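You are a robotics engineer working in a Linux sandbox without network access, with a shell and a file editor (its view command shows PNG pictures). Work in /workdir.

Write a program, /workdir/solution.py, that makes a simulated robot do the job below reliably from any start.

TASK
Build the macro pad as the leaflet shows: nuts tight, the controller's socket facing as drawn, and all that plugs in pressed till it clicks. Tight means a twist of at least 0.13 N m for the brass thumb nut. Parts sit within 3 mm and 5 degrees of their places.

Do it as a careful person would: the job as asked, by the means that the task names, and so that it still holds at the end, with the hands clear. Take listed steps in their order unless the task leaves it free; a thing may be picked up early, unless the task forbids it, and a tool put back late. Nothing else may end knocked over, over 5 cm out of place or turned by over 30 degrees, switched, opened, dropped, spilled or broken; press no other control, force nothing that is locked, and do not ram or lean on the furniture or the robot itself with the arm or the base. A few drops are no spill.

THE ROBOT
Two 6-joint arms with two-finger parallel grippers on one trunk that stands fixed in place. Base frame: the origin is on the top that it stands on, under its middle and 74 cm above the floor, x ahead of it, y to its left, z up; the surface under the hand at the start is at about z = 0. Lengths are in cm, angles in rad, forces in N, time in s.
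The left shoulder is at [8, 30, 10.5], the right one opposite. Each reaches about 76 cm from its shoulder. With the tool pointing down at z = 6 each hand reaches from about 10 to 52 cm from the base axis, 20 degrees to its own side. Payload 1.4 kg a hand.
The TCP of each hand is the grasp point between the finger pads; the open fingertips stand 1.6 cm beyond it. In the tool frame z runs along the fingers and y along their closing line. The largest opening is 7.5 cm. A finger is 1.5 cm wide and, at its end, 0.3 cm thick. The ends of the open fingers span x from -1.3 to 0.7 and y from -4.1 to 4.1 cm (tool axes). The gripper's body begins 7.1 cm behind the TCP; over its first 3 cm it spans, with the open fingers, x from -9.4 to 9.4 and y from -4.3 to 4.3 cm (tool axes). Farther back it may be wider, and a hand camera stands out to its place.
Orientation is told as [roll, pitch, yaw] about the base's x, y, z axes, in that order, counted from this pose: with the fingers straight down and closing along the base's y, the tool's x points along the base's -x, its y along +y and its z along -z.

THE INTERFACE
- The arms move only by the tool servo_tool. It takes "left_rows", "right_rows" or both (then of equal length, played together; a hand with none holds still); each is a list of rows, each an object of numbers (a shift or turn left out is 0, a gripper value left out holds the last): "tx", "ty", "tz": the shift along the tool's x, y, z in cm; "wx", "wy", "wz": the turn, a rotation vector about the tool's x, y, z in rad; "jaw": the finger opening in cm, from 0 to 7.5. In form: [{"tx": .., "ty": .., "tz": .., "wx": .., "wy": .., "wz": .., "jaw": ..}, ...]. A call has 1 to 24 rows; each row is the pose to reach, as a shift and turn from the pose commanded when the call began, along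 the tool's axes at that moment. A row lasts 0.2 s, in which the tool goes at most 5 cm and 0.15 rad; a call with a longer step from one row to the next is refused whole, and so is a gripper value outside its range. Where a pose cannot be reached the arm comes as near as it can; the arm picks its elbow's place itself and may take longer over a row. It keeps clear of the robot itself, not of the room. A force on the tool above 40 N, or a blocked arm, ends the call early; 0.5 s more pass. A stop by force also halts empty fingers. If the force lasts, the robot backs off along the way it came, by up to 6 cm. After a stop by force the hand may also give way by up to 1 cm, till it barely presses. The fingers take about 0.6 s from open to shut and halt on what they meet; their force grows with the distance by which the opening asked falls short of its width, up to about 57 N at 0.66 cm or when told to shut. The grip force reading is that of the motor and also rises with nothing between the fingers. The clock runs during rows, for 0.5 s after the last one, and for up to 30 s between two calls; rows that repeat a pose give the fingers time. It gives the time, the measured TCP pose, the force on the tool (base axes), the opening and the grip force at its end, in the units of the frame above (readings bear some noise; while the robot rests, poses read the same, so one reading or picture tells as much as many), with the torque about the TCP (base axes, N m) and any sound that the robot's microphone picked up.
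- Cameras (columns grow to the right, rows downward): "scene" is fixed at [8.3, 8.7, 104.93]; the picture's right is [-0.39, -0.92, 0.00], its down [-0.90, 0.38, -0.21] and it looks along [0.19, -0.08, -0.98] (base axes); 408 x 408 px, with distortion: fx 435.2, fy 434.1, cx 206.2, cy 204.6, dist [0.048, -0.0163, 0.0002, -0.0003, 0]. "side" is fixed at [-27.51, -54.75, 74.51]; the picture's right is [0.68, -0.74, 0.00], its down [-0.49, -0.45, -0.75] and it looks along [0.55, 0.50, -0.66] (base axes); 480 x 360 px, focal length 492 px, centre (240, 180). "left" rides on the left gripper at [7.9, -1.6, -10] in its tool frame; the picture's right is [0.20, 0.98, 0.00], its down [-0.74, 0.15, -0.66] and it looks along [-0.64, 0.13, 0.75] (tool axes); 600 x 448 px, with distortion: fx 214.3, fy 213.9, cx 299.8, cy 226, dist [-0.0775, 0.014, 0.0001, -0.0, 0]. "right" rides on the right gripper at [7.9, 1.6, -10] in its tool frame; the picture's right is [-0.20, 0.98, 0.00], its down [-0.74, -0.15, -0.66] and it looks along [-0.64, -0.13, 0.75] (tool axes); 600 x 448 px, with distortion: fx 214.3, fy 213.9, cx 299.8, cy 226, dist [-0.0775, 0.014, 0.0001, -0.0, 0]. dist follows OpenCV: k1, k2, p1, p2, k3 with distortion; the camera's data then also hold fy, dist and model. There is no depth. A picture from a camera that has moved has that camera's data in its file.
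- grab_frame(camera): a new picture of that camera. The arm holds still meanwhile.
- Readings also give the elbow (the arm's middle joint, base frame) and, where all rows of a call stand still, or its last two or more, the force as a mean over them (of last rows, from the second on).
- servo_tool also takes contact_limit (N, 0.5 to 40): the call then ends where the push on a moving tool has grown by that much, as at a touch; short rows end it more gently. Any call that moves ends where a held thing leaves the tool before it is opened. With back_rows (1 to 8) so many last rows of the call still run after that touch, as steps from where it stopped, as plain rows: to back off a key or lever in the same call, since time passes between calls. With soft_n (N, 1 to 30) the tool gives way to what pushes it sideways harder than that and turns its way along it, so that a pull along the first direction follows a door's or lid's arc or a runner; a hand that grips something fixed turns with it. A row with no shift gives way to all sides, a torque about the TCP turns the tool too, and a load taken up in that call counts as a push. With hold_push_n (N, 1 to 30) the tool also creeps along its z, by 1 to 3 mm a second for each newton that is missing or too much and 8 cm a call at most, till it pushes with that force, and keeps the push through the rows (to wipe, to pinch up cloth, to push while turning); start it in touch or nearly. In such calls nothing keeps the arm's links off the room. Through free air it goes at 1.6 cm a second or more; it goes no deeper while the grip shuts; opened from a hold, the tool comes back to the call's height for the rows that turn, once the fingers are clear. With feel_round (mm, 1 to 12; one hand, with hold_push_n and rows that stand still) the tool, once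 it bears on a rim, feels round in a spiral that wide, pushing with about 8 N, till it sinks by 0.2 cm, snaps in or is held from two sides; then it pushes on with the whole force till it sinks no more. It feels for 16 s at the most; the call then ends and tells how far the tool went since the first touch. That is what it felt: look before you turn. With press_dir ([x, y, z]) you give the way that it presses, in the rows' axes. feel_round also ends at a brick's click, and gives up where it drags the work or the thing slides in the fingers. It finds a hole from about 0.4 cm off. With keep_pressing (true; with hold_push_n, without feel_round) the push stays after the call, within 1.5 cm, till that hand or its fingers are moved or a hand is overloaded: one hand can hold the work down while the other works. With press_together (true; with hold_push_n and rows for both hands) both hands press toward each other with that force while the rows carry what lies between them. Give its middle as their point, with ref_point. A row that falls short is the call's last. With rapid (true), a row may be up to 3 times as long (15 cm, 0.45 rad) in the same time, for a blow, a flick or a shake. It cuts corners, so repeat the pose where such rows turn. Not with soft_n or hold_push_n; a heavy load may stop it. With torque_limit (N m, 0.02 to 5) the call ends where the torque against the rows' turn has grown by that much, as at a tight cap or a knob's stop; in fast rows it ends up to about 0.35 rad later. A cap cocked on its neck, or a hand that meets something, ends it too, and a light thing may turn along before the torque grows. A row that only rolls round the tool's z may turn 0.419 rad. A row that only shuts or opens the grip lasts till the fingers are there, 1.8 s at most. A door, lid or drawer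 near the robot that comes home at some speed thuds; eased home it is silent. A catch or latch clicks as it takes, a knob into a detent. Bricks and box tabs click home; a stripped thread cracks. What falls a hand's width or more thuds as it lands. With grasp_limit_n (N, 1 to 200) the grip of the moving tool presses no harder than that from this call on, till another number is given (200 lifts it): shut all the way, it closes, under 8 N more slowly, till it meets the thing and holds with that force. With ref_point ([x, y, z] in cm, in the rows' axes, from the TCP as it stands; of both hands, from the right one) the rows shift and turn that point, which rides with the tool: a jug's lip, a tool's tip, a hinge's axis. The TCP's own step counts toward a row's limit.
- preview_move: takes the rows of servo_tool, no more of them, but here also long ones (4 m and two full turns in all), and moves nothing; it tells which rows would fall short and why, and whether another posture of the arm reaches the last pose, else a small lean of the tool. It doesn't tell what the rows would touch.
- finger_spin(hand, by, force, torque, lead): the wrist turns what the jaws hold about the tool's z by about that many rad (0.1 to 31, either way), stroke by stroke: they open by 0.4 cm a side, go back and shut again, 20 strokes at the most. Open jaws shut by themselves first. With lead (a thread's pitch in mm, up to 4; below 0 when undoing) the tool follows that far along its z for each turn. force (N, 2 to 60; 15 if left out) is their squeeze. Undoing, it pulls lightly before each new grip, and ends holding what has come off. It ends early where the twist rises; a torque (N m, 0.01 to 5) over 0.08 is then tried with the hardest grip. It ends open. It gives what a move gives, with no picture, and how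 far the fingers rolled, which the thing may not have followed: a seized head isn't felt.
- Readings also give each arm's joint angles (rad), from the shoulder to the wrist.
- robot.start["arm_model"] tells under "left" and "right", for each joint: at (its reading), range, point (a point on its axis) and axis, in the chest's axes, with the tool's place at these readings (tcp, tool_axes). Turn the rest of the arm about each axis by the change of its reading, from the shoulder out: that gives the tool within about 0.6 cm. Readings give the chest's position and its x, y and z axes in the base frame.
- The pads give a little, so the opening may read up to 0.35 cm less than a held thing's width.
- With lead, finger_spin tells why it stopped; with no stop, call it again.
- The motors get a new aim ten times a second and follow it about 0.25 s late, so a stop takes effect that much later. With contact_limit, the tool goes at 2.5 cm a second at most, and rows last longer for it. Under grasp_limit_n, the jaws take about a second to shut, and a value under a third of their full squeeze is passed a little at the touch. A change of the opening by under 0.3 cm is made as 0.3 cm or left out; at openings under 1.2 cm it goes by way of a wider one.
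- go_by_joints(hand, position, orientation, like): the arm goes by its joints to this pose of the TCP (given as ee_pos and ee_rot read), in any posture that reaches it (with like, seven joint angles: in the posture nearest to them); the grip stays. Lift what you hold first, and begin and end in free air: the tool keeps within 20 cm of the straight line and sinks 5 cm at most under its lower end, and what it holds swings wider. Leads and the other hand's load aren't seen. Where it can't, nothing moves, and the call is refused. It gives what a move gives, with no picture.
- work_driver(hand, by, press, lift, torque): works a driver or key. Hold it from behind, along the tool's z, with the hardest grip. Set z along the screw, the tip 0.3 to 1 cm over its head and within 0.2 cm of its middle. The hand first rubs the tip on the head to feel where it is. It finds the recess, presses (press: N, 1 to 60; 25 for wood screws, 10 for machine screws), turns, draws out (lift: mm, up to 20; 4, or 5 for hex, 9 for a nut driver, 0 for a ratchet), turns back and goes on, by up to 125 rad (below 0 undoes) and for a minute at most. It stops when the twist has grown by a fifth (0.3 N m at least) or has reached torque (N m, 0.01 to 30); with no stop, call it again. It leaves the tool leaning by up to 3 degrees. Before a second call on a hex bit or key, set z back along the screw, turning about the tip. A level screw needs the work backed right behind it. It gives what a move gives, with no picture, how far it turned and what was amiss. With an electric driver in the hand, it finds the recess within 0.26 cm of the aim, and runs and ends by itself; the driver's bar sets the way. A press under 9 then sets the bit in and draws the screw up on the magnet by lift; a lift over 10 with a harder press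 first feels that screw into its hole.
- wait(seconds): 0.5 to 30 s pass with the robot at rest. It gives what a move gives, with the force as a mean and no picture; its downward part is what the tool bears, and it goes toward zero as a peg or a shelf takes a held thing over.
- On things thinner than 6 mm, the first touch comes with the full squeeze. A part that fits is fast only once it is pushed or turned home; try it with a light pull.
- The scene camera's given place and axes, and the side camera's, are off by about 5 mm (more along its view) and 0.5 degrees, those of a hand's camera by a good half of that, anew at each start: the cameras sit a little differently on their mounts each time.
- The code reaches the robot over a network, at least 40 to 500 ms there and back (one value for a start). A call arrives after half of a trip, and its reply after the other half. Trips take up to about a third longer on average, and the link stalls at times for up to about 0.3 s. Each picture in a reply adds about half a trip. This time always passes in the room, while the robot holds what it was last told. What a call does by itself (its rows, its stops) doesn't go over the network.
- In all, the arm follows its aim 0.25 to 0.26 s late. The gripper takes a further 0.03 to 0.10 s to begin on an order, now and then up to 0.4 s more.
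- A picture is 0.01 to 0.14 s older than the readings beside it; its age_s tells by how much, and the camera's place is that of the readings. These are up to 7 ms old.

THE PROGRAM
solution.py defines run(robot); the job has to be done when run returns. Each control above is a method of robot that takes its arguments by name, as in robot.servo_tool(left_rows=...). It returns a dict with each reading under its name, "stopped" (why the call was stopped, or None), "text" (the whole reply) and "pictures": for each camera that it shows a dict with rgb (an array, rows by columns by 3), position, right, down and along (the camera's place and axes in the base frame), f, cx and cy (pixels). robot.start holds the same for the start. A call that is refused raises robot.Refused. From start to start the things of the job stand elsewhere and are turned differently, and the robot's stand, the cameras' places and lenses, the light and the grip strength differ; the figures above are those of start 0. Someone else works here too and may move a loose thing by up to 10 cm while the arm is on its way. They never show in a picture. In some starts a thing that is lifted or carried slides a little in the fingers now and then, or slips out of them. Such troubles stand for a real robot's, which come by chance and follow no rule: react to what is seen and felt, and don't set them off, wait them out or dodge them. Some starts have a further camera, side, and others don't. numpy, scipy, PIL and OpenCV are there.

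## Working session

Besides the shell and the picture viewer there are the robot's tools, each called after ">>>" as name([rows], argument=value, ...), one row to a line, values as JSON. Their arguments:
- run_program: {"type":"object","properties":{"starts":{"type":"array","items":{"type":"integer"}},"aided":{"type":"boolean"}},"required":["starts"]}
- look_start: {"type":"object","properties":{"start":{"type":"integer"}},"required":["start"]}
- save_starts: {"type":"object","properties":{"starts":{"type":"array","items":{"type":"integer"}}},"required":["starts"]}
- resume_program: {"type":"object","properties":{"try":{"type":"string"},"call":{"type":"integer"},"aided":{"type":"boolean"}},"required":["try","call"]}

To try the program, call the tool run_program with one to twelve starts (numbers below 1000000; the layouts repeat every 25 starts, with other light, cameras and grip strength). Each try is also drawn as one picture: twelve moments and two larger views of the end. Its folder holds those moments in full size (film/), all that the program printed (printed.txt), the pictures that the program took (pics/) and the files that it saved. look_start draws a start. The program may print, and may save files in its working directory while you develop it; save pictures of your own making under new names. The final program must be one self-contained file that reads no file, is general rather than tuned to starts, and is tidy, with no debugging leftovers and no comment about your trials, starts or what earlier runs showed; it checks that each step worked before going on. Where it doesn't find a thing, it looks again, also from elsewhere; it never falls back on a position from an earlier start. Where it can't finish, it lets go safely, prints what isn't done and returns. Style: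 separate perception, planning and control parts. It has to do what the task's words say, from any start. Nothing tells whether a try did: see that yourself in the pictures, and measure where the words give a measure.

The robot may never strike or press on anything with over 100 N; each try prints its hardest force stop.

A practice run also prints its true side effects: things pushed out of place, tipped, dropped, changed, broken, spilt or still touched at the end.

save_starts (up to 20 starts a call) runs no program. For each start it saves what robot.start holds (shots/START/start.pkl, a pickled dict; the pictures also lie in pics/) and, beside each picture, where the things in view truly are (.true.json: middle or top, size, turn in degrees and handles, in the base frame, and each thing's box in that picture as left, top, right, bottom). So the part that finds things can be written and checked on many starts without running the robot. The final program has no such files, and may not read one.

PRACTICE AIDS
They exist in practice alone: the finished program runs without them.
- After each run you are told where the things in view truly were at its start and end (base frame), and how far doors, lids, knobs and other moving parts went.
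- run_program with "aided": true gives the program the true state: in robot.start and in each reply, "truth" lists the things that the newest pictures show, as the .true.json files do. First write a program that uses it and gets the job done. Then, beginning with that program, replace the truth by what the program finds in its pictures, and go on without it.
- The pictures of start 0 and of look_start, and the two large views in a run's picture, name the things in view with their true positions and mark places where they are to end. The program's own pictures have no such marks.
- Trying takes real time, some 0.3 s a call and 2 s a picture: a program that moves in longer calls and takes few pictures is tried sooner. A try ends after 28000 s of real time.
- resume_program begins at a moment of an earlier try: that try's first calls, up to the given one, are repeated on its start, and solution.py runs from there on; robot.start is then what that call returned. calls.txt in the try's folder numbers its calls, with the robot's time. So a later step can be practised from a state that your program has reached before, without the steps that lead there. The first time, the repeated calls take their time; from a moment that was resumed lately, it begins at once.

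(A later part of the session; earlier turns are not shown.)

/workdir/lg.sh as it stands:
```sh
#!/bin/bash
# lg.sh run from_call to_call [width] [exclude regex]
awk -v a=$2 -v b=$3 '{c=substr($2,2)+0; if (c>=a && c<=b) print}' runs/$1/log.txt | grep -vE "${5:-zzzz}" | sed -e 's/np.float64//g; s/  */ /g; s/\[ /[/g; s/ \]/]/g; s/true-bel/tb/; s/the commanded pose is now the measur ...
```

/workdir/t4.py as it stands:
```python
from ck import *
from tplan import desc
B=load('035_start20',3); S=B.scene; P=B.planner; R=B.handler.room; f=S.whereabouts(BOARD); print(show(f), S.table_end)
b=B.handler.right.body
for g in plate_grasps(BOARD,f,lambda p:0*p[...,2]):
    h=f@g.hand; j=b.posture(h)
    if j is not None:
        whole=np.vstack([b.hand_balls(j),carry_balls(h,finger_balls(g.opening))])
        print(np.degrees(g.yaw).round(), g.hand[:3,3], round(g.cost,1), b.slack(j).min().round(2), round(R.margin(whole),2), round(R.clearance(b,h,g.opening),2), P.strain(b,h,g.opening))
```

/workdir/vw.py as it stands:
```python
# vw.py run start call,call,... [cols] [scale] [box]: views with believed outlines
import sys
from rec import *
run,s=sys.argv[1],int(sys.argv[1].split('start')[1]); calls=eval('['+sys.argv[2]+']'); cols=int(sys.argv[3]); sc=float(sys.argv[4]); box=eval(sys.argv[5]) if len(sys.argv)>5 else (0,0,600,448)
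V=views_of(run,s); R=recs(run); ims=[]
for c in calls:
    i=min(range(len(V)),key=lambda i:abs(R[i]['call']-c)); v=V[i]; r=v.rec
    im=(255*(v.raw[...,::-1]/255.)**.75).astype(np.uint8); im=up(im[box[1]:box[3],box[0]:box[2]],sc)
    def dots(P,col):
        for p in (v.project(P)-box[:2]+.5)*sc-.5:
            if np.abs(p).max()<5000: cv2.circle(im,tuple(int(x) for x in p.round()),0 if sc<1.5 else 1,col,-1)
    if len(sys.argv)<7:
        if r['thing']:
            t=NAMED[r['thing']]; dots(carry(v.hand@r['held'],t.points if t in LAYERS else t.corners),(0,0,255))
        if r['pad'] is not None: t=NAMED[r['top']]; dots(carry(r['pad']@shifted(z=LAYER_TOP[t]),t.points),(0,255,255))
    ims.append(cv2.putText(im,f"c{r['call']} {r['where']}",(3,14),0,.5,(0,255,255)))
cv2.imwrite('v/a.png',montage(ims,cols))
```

```bash
cd /workdir; python3 vw.py 062_start68 "215,218,224,226,232,235" 3 1.0 "(60,0,540,400)" x; sed -n 1,205p src/25_kit.py | cut -c1-170
```

```text
# ================================================================ the kit, as the leaflet draws it

# The pad's axes: u runs from the controller to the knob, the USB socket faces +v, z is up.
HALF_LENGTH, HALF_WIDTH = 10.0, 2.8
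POST_U, POST_TOP, PAD_TOP = 8.8, 3.2, 3.8
STICK_TOP = 1.2
CONTROLLER_U, KNOB_U = -5.8, 5.4
KEY_U = {"red": -3.25, "yellow": -1.35, "green": 0.55, "blue": 2.45}

# Colours, as ranges of brightness, warmth and greenness (see tones).
SHADES = {
    "grey": ((-1.0, 0.45), (0.11, 0.24), (-0.05, 0.03)),
    "white": ((0.05, 1.2), (0.14, 0.33), (-0.04, 0.04)),
    "cork": ((-0.6, 0.4), (0.62, 0.95), (0.0, 0.11)),
    "orange": ((-0.6, 0.4), (1.0, 1.9), (-0.1, 0.14)),
    "paled": ((-0.5, 0.6), (0.4, 1.0), (-0.13, -0.05)),
    "board": ((-1.3, 0.4), (-0.3, 0.25), (0.17, 1.0)),
    "black": ((-3.0, -0.85), (-0.2, 0.35), (-0.12, 0.1)),
    "neutral": ((-3.0, 2.0), (0.12, 0.3), (-0.13, 0.04)),
    "glare": ((0.6, 2.0), (0.15, 1.2), (-0.05, 0.3)),
    "red": ((-1.3, 0.8), (0.55, 1.7), (-0.7, -0.15)),
    "yellow": ((-1.2, 0.9), (0.6, 1.7), (0.15, 0.6)),
    "green": ((-1.4, 0.6), (-0.15, 0.25), (0.22, 0.8)),
    "blue": ((-1.4, 0.5), (-1.3, -0.25), (-0.16, 0.08)),
    "sheen": ((-1.4, 0.9), (-1.3, -0.17), (-0.16, 0.06)),
    "purple": ((-1.5, 0.3), (-0.2, 0.17), (-0.6, -0.13)),
}
NEUTRAL = np.array([0.0, 0.1, 0.0])      # between the table and what has no colour


def rim_samples(u, v, half_u, half_v, corner, inward=False):
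    """Points (u, v) along a rounded rectangle, each with the direction that leads off the plate."""
    rows = []
    for quarter in range(4):
        angle = quarter * math.pi / 2
        out, along = np.array([math.cos(angle), math.sin(angle)]), np.array([-math.sin(angle), math.cos(angle)])
        deep, long = (half_u, half_v) if quarter % 2 == 0 else (half_v, half_u)
        straight = long - max(corner, 0.25)
        if straight > 0.1:
            rows += [np.r_[out * deep + along * t, out] for t in np.linspace(-straight, straight, int(5 * straight) + 2)]
        for turn in (0.39, 1.18) if corner > 0.2 else ():
            slant = out * math.cos(turn) + along * math.sin(turn)
            rows.append(np.r_[out * (deep - corner) + along * (long - corner) + slant * corner, slant])
    return (np.array(rows) + [u, v, 0, 0]) * ([1, 1, -1, -1] if inward else 1)


def slab(half_u, half_v, *heights, u=0.0, v=0.0):
    return np.array([(u + a * half_u, v + b * half_v, z) for z in heights for a in (-1, 1) for b in (-1, 1)])


def disc(radius, *heights):
    return np.array([(radius * math.cos(a), radius * math.sin(a), z) for z in heights
                     for a in np.linspace(0, 2 * math.pi, 24, endpoint=False)])


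class Plate:
    """A layer of the pad.  Its frame's origin is the middle of its top."""

    half_sizes = np.array([HALF_LENGTH, HALF_WIDTH])
    balls = np.array([(u, v, 0, 1.2) for u in np.linspace(-9, 9, 7) for v in (-1.8, 1.8)])

    def __init__(self, name, shades, thickness, windows=(), fittings=(), telltales=(), holed=True):
        self.name, self.thickness = name, thickness
        self.shades = shades                             # its own shade, then others that it shows
        self.windows = list(windows)                     # u, half length, half width
        self.fittings = list(fittings)                   # the same and a height, for things that stand on it
        self.telltales = np.array(telltales)             # points that have its shade only if it is turned end for end
        self.turns = 1 if len(telltales) else 2          # in how many ways it looks the same
        self.rest = thickness                            # its frame's height on the table
        self.whole, self.toppled = self, []
        self.corners = slab(HALF_LENGTH + 0.1, HALF_WIDTH + 0.1, 0, -thickness)
        rims = [rim_samples(0, 0, HALF_LENGTH, HALF_WIDTH, 0.6)]
        rims += [rim_samples(u, 0, half_u, half_v, 0, True) for u, half_u, half_v in windows]
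        rims += [rim_samples(u, 0, 0.3, 0.3, 0.3, True) for u in (-POST_U, POST_U) if holed]
        samples = np.vstack(rims)
        self.points, self.normals = (np.c_[samples[:, i:i + 2], np.zeros(len(samples))] for i in (0, 2))
        self.vague = 1.0 + (np.abs(np.abs(samples[:, 0]) - POST_U) + np.abs(samples[:, 1]) < 0.5)

    def outline(self, seen, rough):
        """Points on the rims; for each, the way off the plate in the picture, its flank's width and its vagueness."""
        pixels = seen(self.points)
        along = unit(seen(self.points + 0.02 * np.cross(UP, self.normals)) - pixels)
        across = np.c_[-along[:, 1], along[:, 0]]
        outward = ((seen(self.points + 0.02 * self.normals) - pixels) * across).sum(1) / 0.02
        across *= np.sign(outward)[:, None]
        flank = np.maximum(((seen(self.points - UP * self.thickness) - pixels) * across).sum(1), 0)
        points = self.points - np.outer(flank > 0, UP) * self.thickness * (1.0 if rough else 0.5)
        return [values[np.abs(outward) > 2.5] for values in (points, across, flank, self.vague)]

    def covers(self, u, v):
        """Whether the plate's top is at these places."""
        inside = (np.abs(u) < HALF_LENGTH) & (np.abs(v) < HALF_WIDTH)
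        for middle, half_u, half_v, *_ in self.windows + self.fittings:
            inside &= (np.abs(u - middle) > half_u) | (np.abs(v) > half_v)
        return inside

    def relief(self, local, margin):
        """How far above its frame's plane it reaches within a margin of these points."""
        return np.max([height * (np.abs(local[..., 0] - u) < half_u + margin) * (np.abs(local[..., 1]) < half_v + margin)
                       for u, half_u, half_v, height in self.fittings] + [0 * local[..., 0]], 0)


BASE = Plate("base", ("grey",), 0.89, fittings=[(u, 0.3, 0.3, POST_TOP - 0.89) for u in (-POST_U, POST_U)], holed=False)
CORK = Plate("cork sheet", ("cork",), 0.2)
BOARD = Plate("circuit board", ("board",), 0.16, fittings=[(CONTROLLER_U, 0.85, 1.6, 0.5), (KNOB_U, 0.6, 0.6, 2.0)],
              telltales=np.vstack([slab(0.15, 0.3, 0.6, u=KNOB_U + 0.2), slab(0.4, 1.45, 0.35, u=CONTROLLER_U)]))
SPACER = Plate("spacer", ("white",), 0.2, [(0, 7.15, 2.0)])
SWITCH_PLATE = Plate("switch plate", ("white",), 0.3,
                     [(CONTROLLER_U, 1.0, 1.8), (KNOB_U, 0.75, 0.75)] + [(u, 0.7, 0.7) for u in KEY_U.values()],
                     telltales=np.vstack([slab(0.4, 1.25, 0, u=CONTROLLER_U), slab(0.05, 0.3, 0, u=-3.55)]))
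TOP_FRAME = Plate("top frame", ("orange", "paled"), 0.3, [(0, 7.15, 2.0)])
LAYERS = (BASE, CORK, BOARD, SPACER, SWITCH_PLATE, TOP_FRAME)
LAYER_TOP = dict(zip(LAYERS, np.cumsum([plate.thickness for plate in LAYERS])))
HALF_TURN = flat_pose(yaw=math.pi)


class Part:
    """A small part.  Its frame's origin is the middle of its foot; its axes are the pad's once it is in place."""

    def __init__(self, name, shades, turns, body, trim=(), share=0.4, least=0.55, solids=(), topples=()):
        self.name, self.shades = name, shades      # its own shade, then others that it shows
        self.share = share                         # the least part of it that has its own shade
        self.least = least                         # the least score at which something counts as this part
        self.turns = turns                         # in how many ways it looks the same; 0 if it is round
        self.corners = np.vstack(body)
        self.trim = trim                           # solids on the body that have another colour
        self.solids = solids                       # all of it from the foot up, each solid with its paint
        self.half_sizes, self.rest, self.top = self.corners[:, :2].max(0), 0.0, self.corners[:, 2].max()
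        self.balls = np.array([(0, 0, 0.8, 1.0)])
        self.whole, self.lie = self, np.eye(4)
        self.toppled = [Toppled(self, angle) for angle in topples]

    def relief(self, local, margin):
        return self.top

    def outline(self, seen, rough):
        """The same as a plate's, along the part's silhouette."""
        pixels = seen(self.corners)
        loop = cv2.convexHull(pixels.astype(np.float32), returnPoints=False)[:, 0]
        loop = np.r_[loop, loop[0]]
        edges = np.diff(pixels[loop], axis=0)
        arc = np.r_[0, np.cumsum(np.linalg.norm(edges, axis=1))]
        places = (np.arange(40) + 0.5) * arc[-1] / 40
        points = np.stack([np.interp(places, arc, values) for values in self.corners[loop].T], 1)
        along = unit(edges)[np.clip(np.searchsorted(arc, places) - 1, 0, len(edges) - 1)]
        return points, np.c_[along[:, 1], -along[:, 0]], np.zeros(40), np.ones(40)


class Toppled(Part):
    """A part that has fallen over about its v axis, taken as a thing of its own with a level frame."""

    def __init__(self, part, angle):
        def lie(tilt):
            corners = carry(pose(rotation([0, tilt, 0])), np.vstack([solid for solid, _ in part.solids]))
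            return pose(rotation([0, tilt, 0]), [-(corners[:, 0].max() + corners[:, 0].min()) / 2, 0, -corners[:, 2].min()])

        super().__init__(part.name, part.shades, part.turns if angle == math.pi else 1,
                         [carry(lie(angle), solid) for solid, _ in part.solids], solids=part.solids)
        self.whole, self.lie = part, lie(angle)      # the part, and its pose in this frame
        self.roll = min(angle, 1.2)                  # how far a hand turns it back in one go
        self.righting = lie(angle - self.roll) @ inverse(self.lie)      # what that does to this frame


OWN, DARK, LIGHT = 1, 2, 3      # paints
NUT = Part("nut", ("yellow", "glare"), 0, [disc(0.87, 0.3, 1.23), disc(0.8, 1.3)], [disc(0.2, 1.3)], share=0.05)
KNOB = Part("knob", ("black", "neutral"), 0, [disc(1.0, 0, 1.48), disc(0.9, 1.58)], share=0.2, least=0.7)
CONTROLLER = Part("controller", ("blue", "sheen"), 1, [slab(0.9, 1.7, 0.64, 0.8)],
                  [slab(0.42, 0.33, 0.8, 1.1, v=1.45)] + [slab(0.06, 0.8, 0.8, 1.2, u=u) for u in (-0.42, 0.42)]
                  + [slab(0.48, 0.06, 0.8, 1.2, v=v) for v in (-0.74, 0.74)], share=0.1, least=0.4)
DISPLAY_SOLIDS = [(slab(0.2, 0.55, 0, 0.57), DARK), (slab(0.74, 1.49, 0.57, 0.72), OWN), (slab(0.6, 1.27, 0.72, 0.98), DARK)]
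DISPLAY = Part("display", ("purple", "neutral", "black"), 2, [solid for solid, _ in DISPLAY_SOLIDS[1:]], share=0.12, least=0.65,
               solids=DISPLAY_SOLIDS, topples=(0.785,))
SWITCH_BODY = np.vstack([slab(0.775, 0.775, 0.47, 0.57), slab(0.71, 0.71, 0.92), slab(0.59, 0.59, 1.12)])
SWITCH_STEM = disc(0.17, 1.12, 1.5)
SWITCHES = {colour: Part(colour + " switch", (colour,), 4, [SWITCH_BODY], [SWITCH_STEM], topples=(1.29, 1.68, 2.42),
                         solids=[(slab(0.66, 0.66, 0, 0.47), DARK), (SWITCH_BODY, OWN), (SWITCH_STEM, LIGHT)]) for colour in KEY_U}
CAP_BODY = np.vstack([slab(0.875, 0.875, 0), slab(0.835, 0.835, 0.5), slab(0.655, 0.655, 1.08)])
CAPS = {colour: Part(colour + " keycap", (colour,), 4, [CAP_BODY], [disc(0.38, 1.08)], topples=(1.88, math.pi),
                     solids=[(CAP_BODY, OWN), (disc(0.3, 1.08, 1.09), LIGHT)]) for colour in KEY_U}
PARTS = (NUT, KNOB, CONTROLLER, DISPLAY, *SWITCHES.values(), *CAPS.values())


class Seat:
    """Where a small part goes."""

    def __init__(self, part, layer, u, height, rim, mouth):
        self.part, self.layer = part, layer      # the layer that carries it
        self.place = np.array([u, 0.0, height])
        self.rim = rim                           # how much higher the part stands if it misses the seat
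        self.drop = rim - mouth                  # how far it sinks from there once it has found it


NUT_SEATS = [Seat(NUT, BASE, u, 2.05, 1.15, 0.53) for u in (-POST_U, POST_U)]
PLUG_SEATS = ([Seat(CONTROLLER, BOARD, CONTROLLER_U, 1.25, 0.5, 0.14), Seat(DISPLAY, BOARD, CONTROLLER_U, 2.05, 0.38, 0.16)]
              + [Seat(SWITCHES[colour], SWITCH_PLATE, u, 1.25, 0.5, 0.14) for colour, u in KEY_U.items()]
              + [Seat(CAPS[colour], SWITCH_PLATE, u, 2.42, 0.33, 0.13) for colour, u in KEY_U.items()]
              + [Seat(KNOB, BOARD, KNOB_U, 2.2, 1.05, 0.1)])


def turned_like(thing, frame, other):
    """Of the poses in which a thing looks as it does in the one given, the nearest to another."""
    gap = wrapped(yaw_of(other) - yaw_of(frame))
    return frame @ flat_pose(yaw=gap - wrapped(gap, 2 * math.pi / thing.turns) if thing.turns else gap)
```

View /workdir/v/a.png

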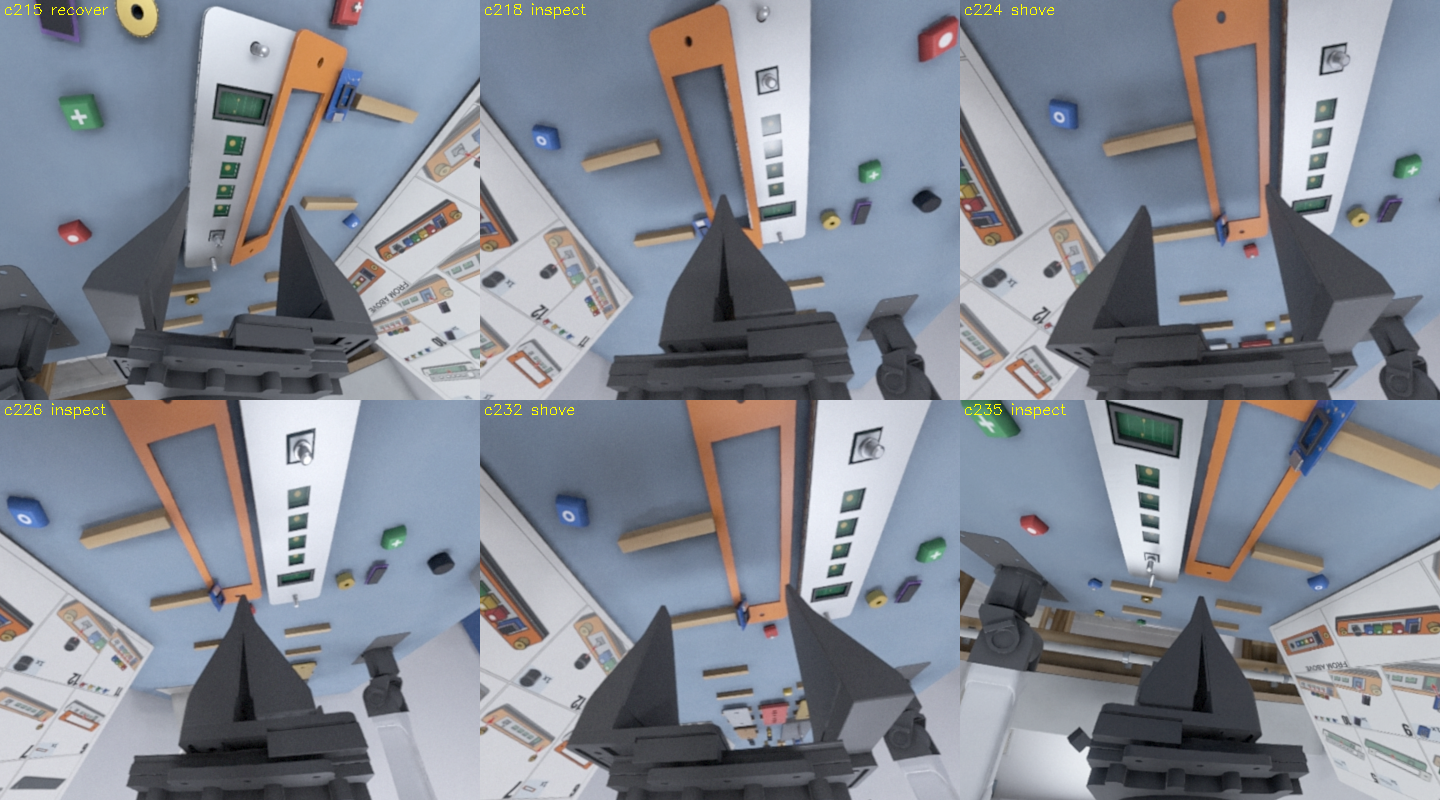

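```bash
cd /workdir; grep -E "=====|TROUBLE|GAVE|DONE|ENOUGH" runs/062_start76/log.txt | cut -c1-150 | tail -32; grep -E "^ *[0-9.]+ c[0-9]+ (table|finds)" runs/062_start76/log.txt | cut -c1-600
```

```text
 288.4 c190 ===== 8 start the first nut (real 491 s, cpu 30)
 329.9 c220 ===== 9 tighten the first nut (real 577 s, cpu 30)
 463.4 c288 ===== 10 start the second nut (real 898 s, cpu 32)
 496.3 c314 ===== 11 tighten the second nut (real 945 s, cpu 33)
 640.6 c392 ===== 12 plug in the controller (real 1270 s, cpu 34)
 679.6 c428 ===== 13 plug in the display (real 1346 s, cpu 35)
 719.5 c465 ===== 14 plug in the red switch (real 1409 s, cpu 36)
 760.0 c496 ===== 15 plug in the yellow switch (real 1482 s, cpu 37)
 792.3 c525 ===== 16 plug in the green switch (real 1539 s, cpu 38)
 820.1 c551 ===== 17 plug in the blue switch (real 1583 s, cpu 39)
 850.7 c577 ===== 18 plug in the red keycap (real 1646 s, cpu 40)
 880.2 c600 ===== 19 plug in the yellow keycap (real 1715 s, cpu 41)
 919.7 c638 ===== 20 plug in the green keycap (real 1810 s, cpu 42)
 963.7 c670 TROUBLE the fingers have missed the green keycap ['insert', 'fetch', 'put_aside', 'take', 'close_on']
 976.5 c682 TROUBLE the arm did not get there ['insert', 'fetch', 'put_aside', 'take', 'follow']
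 988.1 c687 TROUBLE stopped in row 2 (right hand): the arm was blocked; the commanded pose is now the measured one ['fetch', 'put_aside', 'take', 'fol
1005.6 c704 TROUBLE something beside the green keycap is in the fingers' way ['insert', 'fetch', 'put_aside', 'take', 'close_on']
1115.6 c768 TROUBLE something beside the green keycap is in the fingers' way ['insert', 'fetch', 'put_aside', 'take', 'close_on']
1125.8 c780 TROUBLE something beside the green keycap is in the fingers' way ['insert', 'fetch', 'put_aside', 'take', 'close_on']
1146.6 c796 TROUBLE there is no way to move the green keycap ['attempt', 'insert', 'fetch', 'uncover', 'put_aside']
1146.6 c796 GAVE UP
1146.6 c796 ===== 21 plug in the blue keycap (real 2114 s, cpu 65)
1183.8 c827 ===== 22 plug in the knob (real 2191 s, cpu 67)
1183.8 c827 TROUBLE there is no way to move the knob ['<module>', 'attempt', 'insert', 'fetch', 'put_aside']
1183.8 c827 TROUBLE there is no way to move the knob ['<module>', 'attempt', 'insert', 'fetch', 'put_aside']
1183.8 c827 TROUBLE there is no way to move the knob ['<module>', 'attempt', 'insert', 'fetch', 'put_aside']
1183.8 c827 TROUBLE there is no way to move the knob ['<module>', 'attempt', 'insert', 'fetch', 'put_aside']
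1183.8 c827 TROUBLE there is no way to move the knob ['<module>', 'attempt', 'insert', 'fetch', 'put_aside']
1183.8 c827 TROUBLE there is no way to move the knob ['<module>', 'attempt', 'insert', 'fetch', 'put_aside']
1183.8 c827 TROUBLE there is no way to move the knob ['<module>', 'attempt', 'insert', 'fetch', 'put_aside']
1183.8 c827 GAVE UP
1183.8 c827 DONE
  62.8 c35 table -75.0 -1 leaflet 50.0
  62.8 c35 finds yellow keycap 0.97 [ 32. -29.]; red keycap 0.97 [ 16. -11.]; red switch 0.97 [ 29. -22.]; blue keycap 0.94 [ 47. -44.]; yellow switch 0.94 [ 34. -42.]; display 0.93 [ 31. -64.]; green switch 0.91 [ 18. -41.]; controller 0.90 [  6. -52.]; knob 0.90 [ 51. -66.]; nut 0.89 [ 30. -34.]; green keycap 0.88 [ 56. -15.]; blue switch 0.88 [ 24. -62.]; nut 0.88 [ 31. -18.]; knob 0.74 [ 23. -18.];
 288.4 c190 table -75.0 -1 leaflet 50.0
 288.4 c190 finds knob 0.98 [ 51. -65.]; red keycap 0.97 [ 16. -11.]; blue switch 0.97 [ 24. -62.]; red switch 0.96 [ 29. -22.]; green switch 0.96 [ 18. -41.]; yellow switch 0.95 [ 34. -42.]; green keycap 0.95 [ 56. -14.]; nut 0.93 [ 30. -34.]; yellow keycap 0.93 [ 32. -29.]; nut 0.90 [ 31. -18.]; display 0.89 [ 31. -63.]; blue keycap 0.87 [ 47. -44.]; controller 0.85 [  6. -52.];
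```

```bash
cd /workdir; ./lg.sh 062_start76 638 800 230; cat ck.py; cat tmp/t4.py; cat src/20_kinematics.py
```

```text
 919.7 c638 ===== 20 plug in the green keycap (real 1810 s, cpu 42)
 919.7 c638 take green keycap [55.57 -14.49 0.] y7 t0.0 right cost 3.8 yaw 0 at [-0.37 0. 1.96] pitch 23 fit=False touch=False
 925.3 c639 ! ["right hand out of reach, approached as far as the arm can: row 21 (row 21: the arm can't take that pose from this posture; short by 0.8 cm and 0.0 rad)"]
 926.1 c641 confirm NO true ? []
 927.2 c643 confirm NO true ? []
 928.8 c644 search green keycap 1 views: None
 930.2 c645 ! ["right hand out of reach, approached as far as the arm can: row 2 (row 2: the arm can't take that pose from this posture; short by 2.6 cm and 0.017 rad)"]
 930.9 c646 ! ['right hand out of reach, approached as far as the arm can: row 1 (row 1: joint 4 at its end (1 is at the shoulder); short by 0.4 cm and 0.052 rad)']
 932.2 c647 ! ['right hand out of reach, approached as far as the arm can: row 1 (row 1: joint 4 at its end (1 is at the shoulder); short by 1.0 cm and 0.105 rad)']
 933.6 c648 ! ['right hand out of reach, approached as far as the arm can: row 4 (row 4: joint 4 at its end (1 is at the shoulder); short by 0.4 cm and 0.052 rad)']
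 934.7 c649 ! ['right hand out of reach, approached as far as the arm can: row 2 (row 2: joint 4 at its end (1 is at the shoulder); short by 1.0 cm and 0.087 rad)']
 935.5 c650 ! ['right hand out of reach, approached as far as the arm can: row 1 (row 1: joint 4 at its end (1 is at the shoulder); short by 1.0 cm and 0.052 rad)']
 946.1 c656 tour 3 views
 946.1 c656 search green keycap 3 views: [55.59 -14.52 0.] y7 t0.0 true ?
 946.1 c656 take green keycap [55.59 -14.52 0.] y7 t0.0 right cost 3.9 yaw -45 at [-0.44 0.44 1.88] pitch 40 fit=False touch=False
 952.4 c658 confirm [-0.03 -0.04 0. 0. 0. -0.83] true ? ['ap 0.97']
 963.7 c670 shut w0.0 tips 0.50 moved 0.34
 963.7 c670 TROUBLE the fingers have missed the green keycap ['insert', 'fetch', 'put_aside', 'take', 'close_on']
 963.7 c670 fingers [55.09 -14.12 2.06] y141 t139.8 w0.0 gf40.6 F[-1.8, -0.6, 0.6]
 966.3 c673 take green keycap [55.56 -14.56 0.] y96 t0.0 right cost 4.7 yaw 45 at [0.35 0.35 1.93] pitch 32 fit=False touch=False
 969.4 c674 ! ['right hand out of reach, approached as far as the arm can: row 9 (row 9: joint 4 at its end (1 is at the shoulder); short by 0.2 cm and 0.052 rad)']
 970.3 c675 ! ['right hand out of reach, approached as far as the arm can: row 2 (row 2: joint 4 at its end (1 is at the shoulder); short by 0.5 cm and 0.105 rad)']
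 971.1 c676 ! ['right hand out of reach, approached as far as the arm can: row 1 (row 1: joint 4 at its end (1 is at the shoulder); short by 0.5 cm and 0.052 rad)']
 972.1 c677 ! ['right hand out of reach, approached as far as the arm can: row 2 (row 2: joint 4 at its end (1 is at the shoulder); short by 1.0 cm and 0.105 rad)']
 972.9 c678 ! ['right hand out of reach, approached as far as the arm can: row 1 (row 1: joint 4 at its end (1 is at the shoulder); short by 0.4 cm and 0.052 rad)']
 974.1 c679 ! ['right hand out of reach, approached as far as the arm can: row 3 (row 3: joint 4 at its end (1 is at the shoulder); short by 0.3 cm and 0.14 rad)']
 974.9 c680 ! ['right hand out of reach, approached as far as the arm can: row 1 (row 1: joint 4 at its end (1 is at the shoulder); short by 0.4 cm and 0.052 rad)']
 975.7 c681 ! ['right hand out of reach, approached as far as the arm can: row 1 (row 1: joint 4 at its end (1 is at the shoulder); short by 0.6 cm and 0.122 rad)']
 976.5 c682 ! ['right hand out of reach, approached as far as the arm can: row 1 (row 1: joint 4 at its end (1 is at the shoulder); short by 0.2 cm and 0.052 rad)']
 976.5 c682 TROUBLE the arm did not get there ['insert', 'fetch', 'put_aside', 'take', 'follow']
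 976.5 c682 SWING [53.39 -13.2 9.04] y-129 t161.6
 978.3 c683 swung 0.7305527138661544
 978.3 c683 take green keycap [55.56 -14.56 0.] y96 t0.0 right cost 5.1 yaw -90 at [-0. 0.62 1.88] pitch 40 fit=False touch=False
 982.6 c685 confirm NO true ? ['ap 0.95']
 982.6 c685 take green keycap [56.48 -15.18 0.] y22 t0.0 right cost 3.4 yaw 110 at [-0.17 0.47 1.93] pitch 32 fit=False touch=False
 986.9 c686 ! ['right hand out of reach, approached as far as the arm can: row 12 (row 12: joint 4 at its end (1 is at the shoulder); short by 0.3 cm and 0.07 rad)']
 988.1 c687 ! ['right hand out of reach, approached as far as the arm can: row 1 (row 1: joint 4 at its end (1 is at the shoulder); short by 1.2 cm and 0.035 rad)', 'stopped in row 2 (right hand): the arm was blocked; ']
 988.1 c687 TROUBLE stopped in row 2 (right hand): the arm was blocked;  ['fetch', 'put_aside', 'take', 'follow', 'play']
 988.1 c687 take green keycap [56.48 -15.18 0.] y22 t0.0 right cost 4.2 yaw -70 at [-0.21 0.58 1.88] pitch 40 fit=False touch=False
 989.3 c688 ! ['right hand out of reach, approached as far as the arm can: row 1 (row 1: joint 4 at its end (1 is at the shoulder); short by 1.3 cm and 0.0 rad)']
 992.8 c690 confirm NO true ? ['ap 0.97']
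 992.8 c690 take green keycap [57.88 -15.2 0.] y23 t0.0 right cost 4.3 yaw -70 at [-0.21 0.58 1.88] pitch 40 fit=False touch=False
 994.9 c691 ! ['right hand out of reach, approached as far as the arm can: row 3 (row 3: joint 4 at its end (1 is at the shoulder); short by 2.1 cm and 0.035 rad)']
 995.7 c692 ! ['right hand out of reach, approached as far as the arm can: row 1 (row 1: joint 4 at its end (1 is at the shoulder); short by 1.2 cm and 0.0 rad)']
 996.6 c694 confirm NO true ? []
 998.6 c695 ! ['right hand out of reach, approached as far as the arm can: row 1 (row 1: joint 4 at its end (1 is at the shoulder); short by 2.0 cm and 0.0 rad)']
 998.6 c696 confirm [-0.01 -0.12 0. 0. 0. -3.92] true ? ['ap 0.95']
1000.0 c698 preview right hand would fall short: row 1, 2 (row 1: joint 4 at its end (1 is at the shoulder); short by 0.9 cm and 0.035 rad; another posture of the arm reaches the last pose)
1001.0 c699 ! ['right hand out of reach, approached as far as the arm can: row 1 (row 1: joint 4 at its end (1 is at the shoulder); short by 0.9 cm and 0.035 rad)']
1002.1 c700 ! ['right hand out of reach, approached as far as the arm can: row 2 (row 2: joint 4 at its end (1 is at the shoulder); short by 0.7 cm and 0.017 rad)']
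1002.8 c701 ! ["right hand out of reach, approached as far as the arm can: row 1 (row 1: the arm can't take that pose from this posture; short by 0.8 cm and 0.017 rad)"]
1003.6 c702 ! ["right hand out of reach, approached as far as the arm can: row 1 (row 1: the arm can't take that pose from this posture; short by 0.5 cm and 0.017 rad)"]
1004.4 c703 ! ["right hand out of reach, approached as far as the arm can: row 1 (row 1: the arm can't take that pose from this posture; short by 0.3 cm and 0.017 rad)"]
1005.6 c704 TROUBLE something beside the green keycap is in the fingers' way ['insert', 'fetch', 'put_aside', 'take', 'close_on']
1005.6 c704 fingers [57.32 -14.66 3.36] y128 t139.3 w3.09 gf0.1 F[-3.7, -0.2, 4.5]
1006.4 c705 ! ["right hand out of reach, approached as far as the arm can: row 1 (row 1: the arm can't take that pose from this posture; short by 0.7 cm and 0.0 rad)"]
1007.4 c706 ! ['right hand out of reach, approached as far as the arm can: row 2 (row 2: joint 4 at its end (1 is at the shoulder); short by 1.1 cm and 0.0 rad)']
1008.4 c707 ! ['right hand out of reach, approached as far as the arm can: row 1 (row 1: joint 4 at its end (1 is at the shoulder); short by 2.3 cm and 0.035 rad)']
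1008.4 c708 take green keycap [57.92 -15.31 0.] y19 t0.0 right cost 5.3 yaw 110 at [-0.17 0.47 1.93] pitch 32 fit=False touch=False
1017.7 c710 ! ['right hand out of reach, approached as far as the arm can: row 13 (row 13: joint 4 at its end (1 is at the shoulder); short by 2.0 cm and 0.052 rad)']
1018.6 c712 confirm NO true ? []
1020.0 c713 ! ['right hand out of reach, approached as far as the arm can: row 1 (row 1: joint 4 at its end (1 is at the shoulder); short by 2.0 cm and 0.0 rad)']
1020.0 c714 confirm NO true ? []
1022.7 c717 confirm NO true ? []
1023.9 c718 search green keycap 1 views: None
1027.8 c722 tour 2 views
1027.8 c722 search green keycap 2 views: None
1100.8 c757 tour 16 views
1100.8 c757 search green keycap 16 views: [57.02 -15.26 0.] y24 t0.0 true ?
1100.8 c757 take green keycap [57.02 -15.26 0.] y24 t0.0 right cost 6.0 yaw -45 at [-0.44 0.44 1.88] pitch 40 fit=False touch=False
1108.9 c760 confirm [-0.22 0.03 0. 0. 0. -2.36] true ? ['ap 0.96']
1115.6 c768 TROUBLE something beside the green keycap is in the fingers' way ['insert', 'fetch', 'put_aside', 'take', 'close_on']
1115.6 c768 fingers [56.39 -14.98 2.34] y156 t139.4 w3.4 gf0.0 F[-2.5, -0.8, 0.8]
1117.0 c770 take green keycap [56.8 -15.32 0.] y21 t0.0 right cost 8.9 yaw -45 at [-0.44 0.44 1.88] pitch 40 fit=False touch=False
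1118.9 c772 confirm [0.02 -0.03 0. 0. 0. 1.09] true ? ['ap 0.96']
1125.8 c780 TROUBLE something beside the green keycap is in the fingers' way ['insert', 'fetch', 'put_aside', 'take', 'close_on']
1125.8 c780 fingers [56.41 -15. 2.45] y157 t139.4 w3.4 gf0.1 F[-2.6, 0.6, 1.8]
1127.0 c782 take green keycap [56.83 -15.34 0.] y22 t0.0 right cost 10.3 yaw -70 at [-0.21 0.58 1.88] pitch 40 fit=False touch=False
1129.5 c784 confirm NO true ? []
1131.4 c786 confirm NO true ? []
1133.8 c789 confirm NO true ? []
1134.9 c790 search green keycap 1 views: None
1146.6 c796 tour 3 views
1146.6 c796 search green keycap#0 3 views: [61.77 -17.67 0.] y60 t0.0 true ?
1146.6 c796 TROUBLE there is no way to move the green keycap [ 'insert', 'fetch', 'uncover', 'put_aside']
1146.6 c796 GAVE UP
1146.6 c796 ===== 21 plug in the blue keycap (real 2114 s, cpu 65)
1146.6 c796 take blue keycap [47.11 -44.03 0.] y98 t0.0 right cost 1.0 yaw 0 at [0. 0. 1.91] pitch 0 fit=True touch=False
1151.4 c798 confirm [0.3 -0.07 0. 0. 0. 2.27] true ? ['ap 0.94']
from rec import *
import lib, gzip, time
def load(run, step):
    class U(pickle.Unpickler):
        def persistent_load(self, k): return None if k == 'robot' else NAMED[k]
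        def find_class(self, m, n): return getattr(lib,n) if isinstance(getattr(lib,n.split('.')[0],None), type) and '.' not in n else super().find_class(m, n)
    return U(gzip.open(f'/workdir/runs/{run}/'+(f'step{step:02}' if step!='last' else 'last')+'.pkl.gz')).load()
def show(f): return f"{f[:3,3]} y{np.degrees(yaw_of(f)):.0f} t{np.degrees(tilt_of(f)):.1f}"
setattr(lib.Handler,'<lambda>',lib.Handler.permits)
import sys; sys.path.insert(0,'/workdir')
from ck import *
B=load('059_start51',22); P=B.planner; P.permits=lambda m: True; S=B.scene
S.leaflets[10,0]=62; S.leaflets[11,0]=56
for pos in ((50.4,-65.4),(51.3,-64.8)):
    f=flat_pose(*pos,0,0); m,final=P.next_move(KNOB,f,P.seat_landings(PLUG_SEATS[-1],S.pad)); print(m and (m.cost,show(f@m.grasp.hand)))
    body=P.bodies[0]; out=[]
    for g in part_grasps(KNOB,False):
        h=f@g.hand; j=body.posture(h)
        if j is not None: out.append((round(P.room.clearance(body,h,g.opening),2),round(P.room.clearance(body,shifted(*3.5*g.way)@h,g.opening),2),round(body.slack(j).min(),2),round(np.degrees(g.yaw)),g.way[:2].round(2).tolist()))
    [print('  ',o) for o in sorted(out,key=lambda o:-min(o[:2]))[:6]]
# ================================================================ arm model

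JOINTS = [0, 1, 3, 4, 5, 6]      # the third of the seven readings is a dummy


def angle_about(axis, start, end):
    start, end = start - axis * (axis @ start), end - axis * (axis @ end)
    return math.atan2(axis @ cross(start, end), start @ end)


class Chain:
    """Forward and inverse kinematics of one arm as its motors tell them."""

    def __init__(self, model, chest):
        self.rest = np.array(model["at"])[JOINTS]
        self.limits = np.array(model["range"])[JOINTS]
        self.axes = unit(np.array(model["axis"])[JOINTS])
        self.points = np.array(model["point"])[JOINTS] + chest
        axes = Rotation.from_matrix(np.array(model["tool_axes"]).T).as_matrix()
        self.tool = pose(axes, np.array(model["tcp"]) + chest)
        self.wrist = self.points[5] + self.axes[5] * (self.axes[5] @ (self.points[4] - self.points[5]))
        self.foot = self.points[0][:2]

    def forward(self, joints):
        """The tool's pose, and each joint's axis and a point on it."""
        frame, axes, points = np.eye(4), [], []
        for axis, point, angle in zip(self.axes, self.points, joints - self.rest):
            axes.append(frame[:3, :3] @ axis)
            points.append(carry(frame, point))
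            turn = rotation(axis * angle)
            frame = frame @ pose(turn, point - turn @ point)
        return frame @ self.tool, np.array(axes), np.array(points)

    def solve(self, target, stretch=False):
        """The elbow-up joint angles for a tool pose, limits aside; if it is too far, None or a stretched arm."""
        swing, hinge, _, _, nod, roll = self.axes
        base, shoulder, elbow, knuckle = self.points[:4]
        motion = target @ inverse(self.tool)
        wrist = carry(motion, self.wrist)
        q1 = angle_about(swing, self.wrist - base, wrist - base)
        back = rotation(-q1 * swing)
        wrist, turn = base + back @ (wrist - base), back @ motion[:3, :3]
        side = hinge @ cross(nod, roll)
        q5 = (math.asin(np.clip(hinge @ turn @ roll, -1, 1)) - math.asin(hinge @ roll)) * np.sign(side)
        pitch = angle_about(hinge, rotation(q5 * nod) @ roll, turn @ roll)
        q6 = angle_about(roll, nod, rotation(-q5 * nod) @ rotation(-pitch * hinge) @ turn @ nod)
        span = wrist + rotation(pitch * hinge) @ (knuckle - self.wrist) - shoulder
        upper, fore = elbow - shoulder, knuckle - elbow
        cosine = (span @ span - upper @ upper - fore @ fore) / (2 * norm(upper) * norm(fore))
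        if abs(cosine) > 1 and not stretch:
            return None
        q3 = math.acos(np.clip(cosine, -1, 1)) - angle_about(hinge, upper, fore)
        q2 = angle_about(hinge, upper + rotation(q3 * hinge) @ fore, span)
        joints = self.rest + [q1, q2, q3, pitch - q2 - q3, q5, q6]
        joints[[0, 5]] = wrapped(joints[[0, 5]])
        return joints

    def slack(self, joints):
        """How far each joint is from the nearer end of its range."""
        return np.minimum(joints - self.limits[:, 0], self.limits[:, 1] - joints)


class Body:
    """Where a hand and its camera truly are: the motors' readings with the errors found in pictures.

    The errors are, six numbers each: the readings' origin, the joints' zeros, the joints' sag and
    the camera's mount.
    """

    SPREAD = np.r_[[1.5] * 3, [0.02] * 3, [0.02] * 3, 0.06, 0.04, 0.05, [0.005] * 6, [0.05] * 3, [0.005] * 3]
    MASSES = (1.0, 1.0, 0.5, 0.9)     # upper arm, forearm, wrist, hand (kg, roughly)
    FOOT_PLATE = (3.6, 10.0)          # half sizes

    def __init__(self, side, start):
        self.side = side
        self.chain = Chain(start["arm_model"][side], np.array(start["chest position"]))
        picture = start["pictures"][side]
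        axes = Rotation.from_matrix(np.c_[picture["right"], picture["down"], picture["along"]])
        self.mount = inverse(read_pose(start, side)) @ pose(axes.as_matrix(), picture["position"])
        self.errors = np.zeros(len(self.SPREAD))

    def loads(self, joints):
        """The weight's torque on each joint (N m)."""
        tool, axes, points = self.chain.forward(joints)
        middles = [(points[1] + points[2]) / 2, (points[2] + points[3]) / 2, points[4], carry(tool, [-3, 0, -10])]
        torques = np.zeros(6)
        for last, middle, mass in zip((1, 2, 4, 5), middles, self.MASSES):
            torques[:last + 1] += (np.cross(middle - points, -UP * mass * 0.098) * axes).sum(1)[:last + 1]
        return torques

    def _origin(self):
        foot = shifted(*self.chain.foot)
        return foot @ twisted(self.errors[:6]) @ inverse(foot)

    def camera_in_hand(self):
        return twisted(self.errors[18:]) @ self.mount

    def joints(self, reading):
        """The true joint angles at a reading of the tool's pose."""
        joints = self.chain.solve(self._origin() @ reading, stretch=True)
        return joints + self.errors[6:12] + self.errors[12:18] * self.loads(joints)

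    def hand(self, reading):
        """The hand's true pose at a reading of the tool's pose."""
        return self.chain.forward(self.joints(reading))[0]

    def reading_for(self, hand):
        """What the tool's pose reads when the hand has this true pose."""
        joints = self.chain.solve(hand, stretch=True) - self.errors[6:12]
        unloaded = joints - self.errors[12:18] * self.loads(joints)
        unloaded = joints - self.errors[12:18] * self.loads(unloaded)
        return inverse(self._origin()) @ self.chain.forward(unloaded)[0]

    def slack(self, joints):
        """How far each joint is from the nearer end of its range, truly or by its reading."""
        true, read = self.chain.slack(joints), joints - self.errors[6:12]
        if true.min() < 0.35:
            read = read - self.errors[12:18] * self.loads(joints)
        return np.minimum(true, self.chain.slack(read))

    def posture(self, hand, least_slack=0.04):
        """The true joint angles for a pose of the hand; None if it is out of reach."""
        joints = self.chain.solve(hand)
        return joints if joints is not None and self.slack(joints).min() > least_slack else None

    def leaning(self, hand, most=0.9):
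        """The pose with the fingers leant outward as little as is needed to reach it with ease; None if that won't do."""
        outward, best, ease = unit(hand[:2, 3] - self.chain.foot), None, 0.02
        for lean in np.arange(0, most + 0.01, 0.05):
            leant = pose(rotation(lean * np.array([outward[1], -outward[0], 0])) @ hand[:3, :3], hand[:3, 3])
            joints = self.chain.solve(leant)
            slack = -1.0 if joints is None else self.slack(joints).min()
            if slack > 0.06:
                return leant
            if slack > ease + 0.005:
                best, ease = leant, slack
        return best

    def arm_balls(self, joints):
        """Balls (x, y, z, radius) that fill the arm from its foot to its forearm."""
        _, _, points = self.chain.forward(joints)
        foot = np.r_[self.chain.foot, 3.0]
        links = ((foot, points[1], 3, 4.4), (points[1], points[2], 8, 3.8), (points[2], points[3], 8, 3.8))
        return np.array([np.r_[a + (b - a) * share, radius] for a, b, count, radius in links
                         for share in np.linspace(0, 1, count)])

    def foot_gap(self, points):
        """How far these points are from the plate on which the arm is mounted."""
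        return np.linalg.norm(np.maximum(np.abs(points[..., :2] - self.chain.foot) - self.FOOT_PLATE, 0), axis=-1)

    def hand_balls(self, joints):
        """Balls that fill the wrist, the gripper's body and the camera."""
        tool, _, points = self.chain.forward(joints)
        lens, motor = self.mount[:3, 3], points[4] + 2.0 * unit(points[4] - carry(tool, [-4.4, 0, -16.6]))
        local = [(x, y, -8.7, 2.0) for x in (-7.6, -4.4, -1.2) for y in (-3, 0, 3)] + [(-4.4, 0, z, 3.6) for z in (-12, -16)]
        local += [(*(lens + [0.3, 0, -0.8]), 2.0), (4, lens[1], -12.5, 1.6), (1, lens[1], -14, 1.6)]
        local = np.array(local, float)
        local[:, :3] = carry(tool, local[:, :3])
        return np.vstack([local, np.r_[points[4], 4.2], np.r_[motor, 3.6], np.r_[points[3], 4.2], np.r_[(points[3] + points[4]) / 2, 4.2]])

    def error_twists(self, reading):
        """How each error moves the camera: one column each, a shift at the origin and a turn."""
        joints = self.joints(reading)
        tool, axes, points = self.chain.forward(joints)
        hinges = np.vstack([np.cross(points, axes).T, axes.T])
        return np.hstack([adjoint(shifted(*self.chain.foot)), hinges, hinges * self.loads(joints), adjoint(tool)])


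def read_pose(reply, side):
    turn = Rotation.from_euler("xyz", reply[side + "_ee_rot"]).as_matrix()
    return pose(turn @ TOOL_DOWN, reply[side + "_ee_pos"])
```

```bash
cd /workdir; python3 vw.py 062_start76 "641,643,656,658,673,685" 3 0.8 "(0,0,600,448)" x
```

```text
(no output)
```

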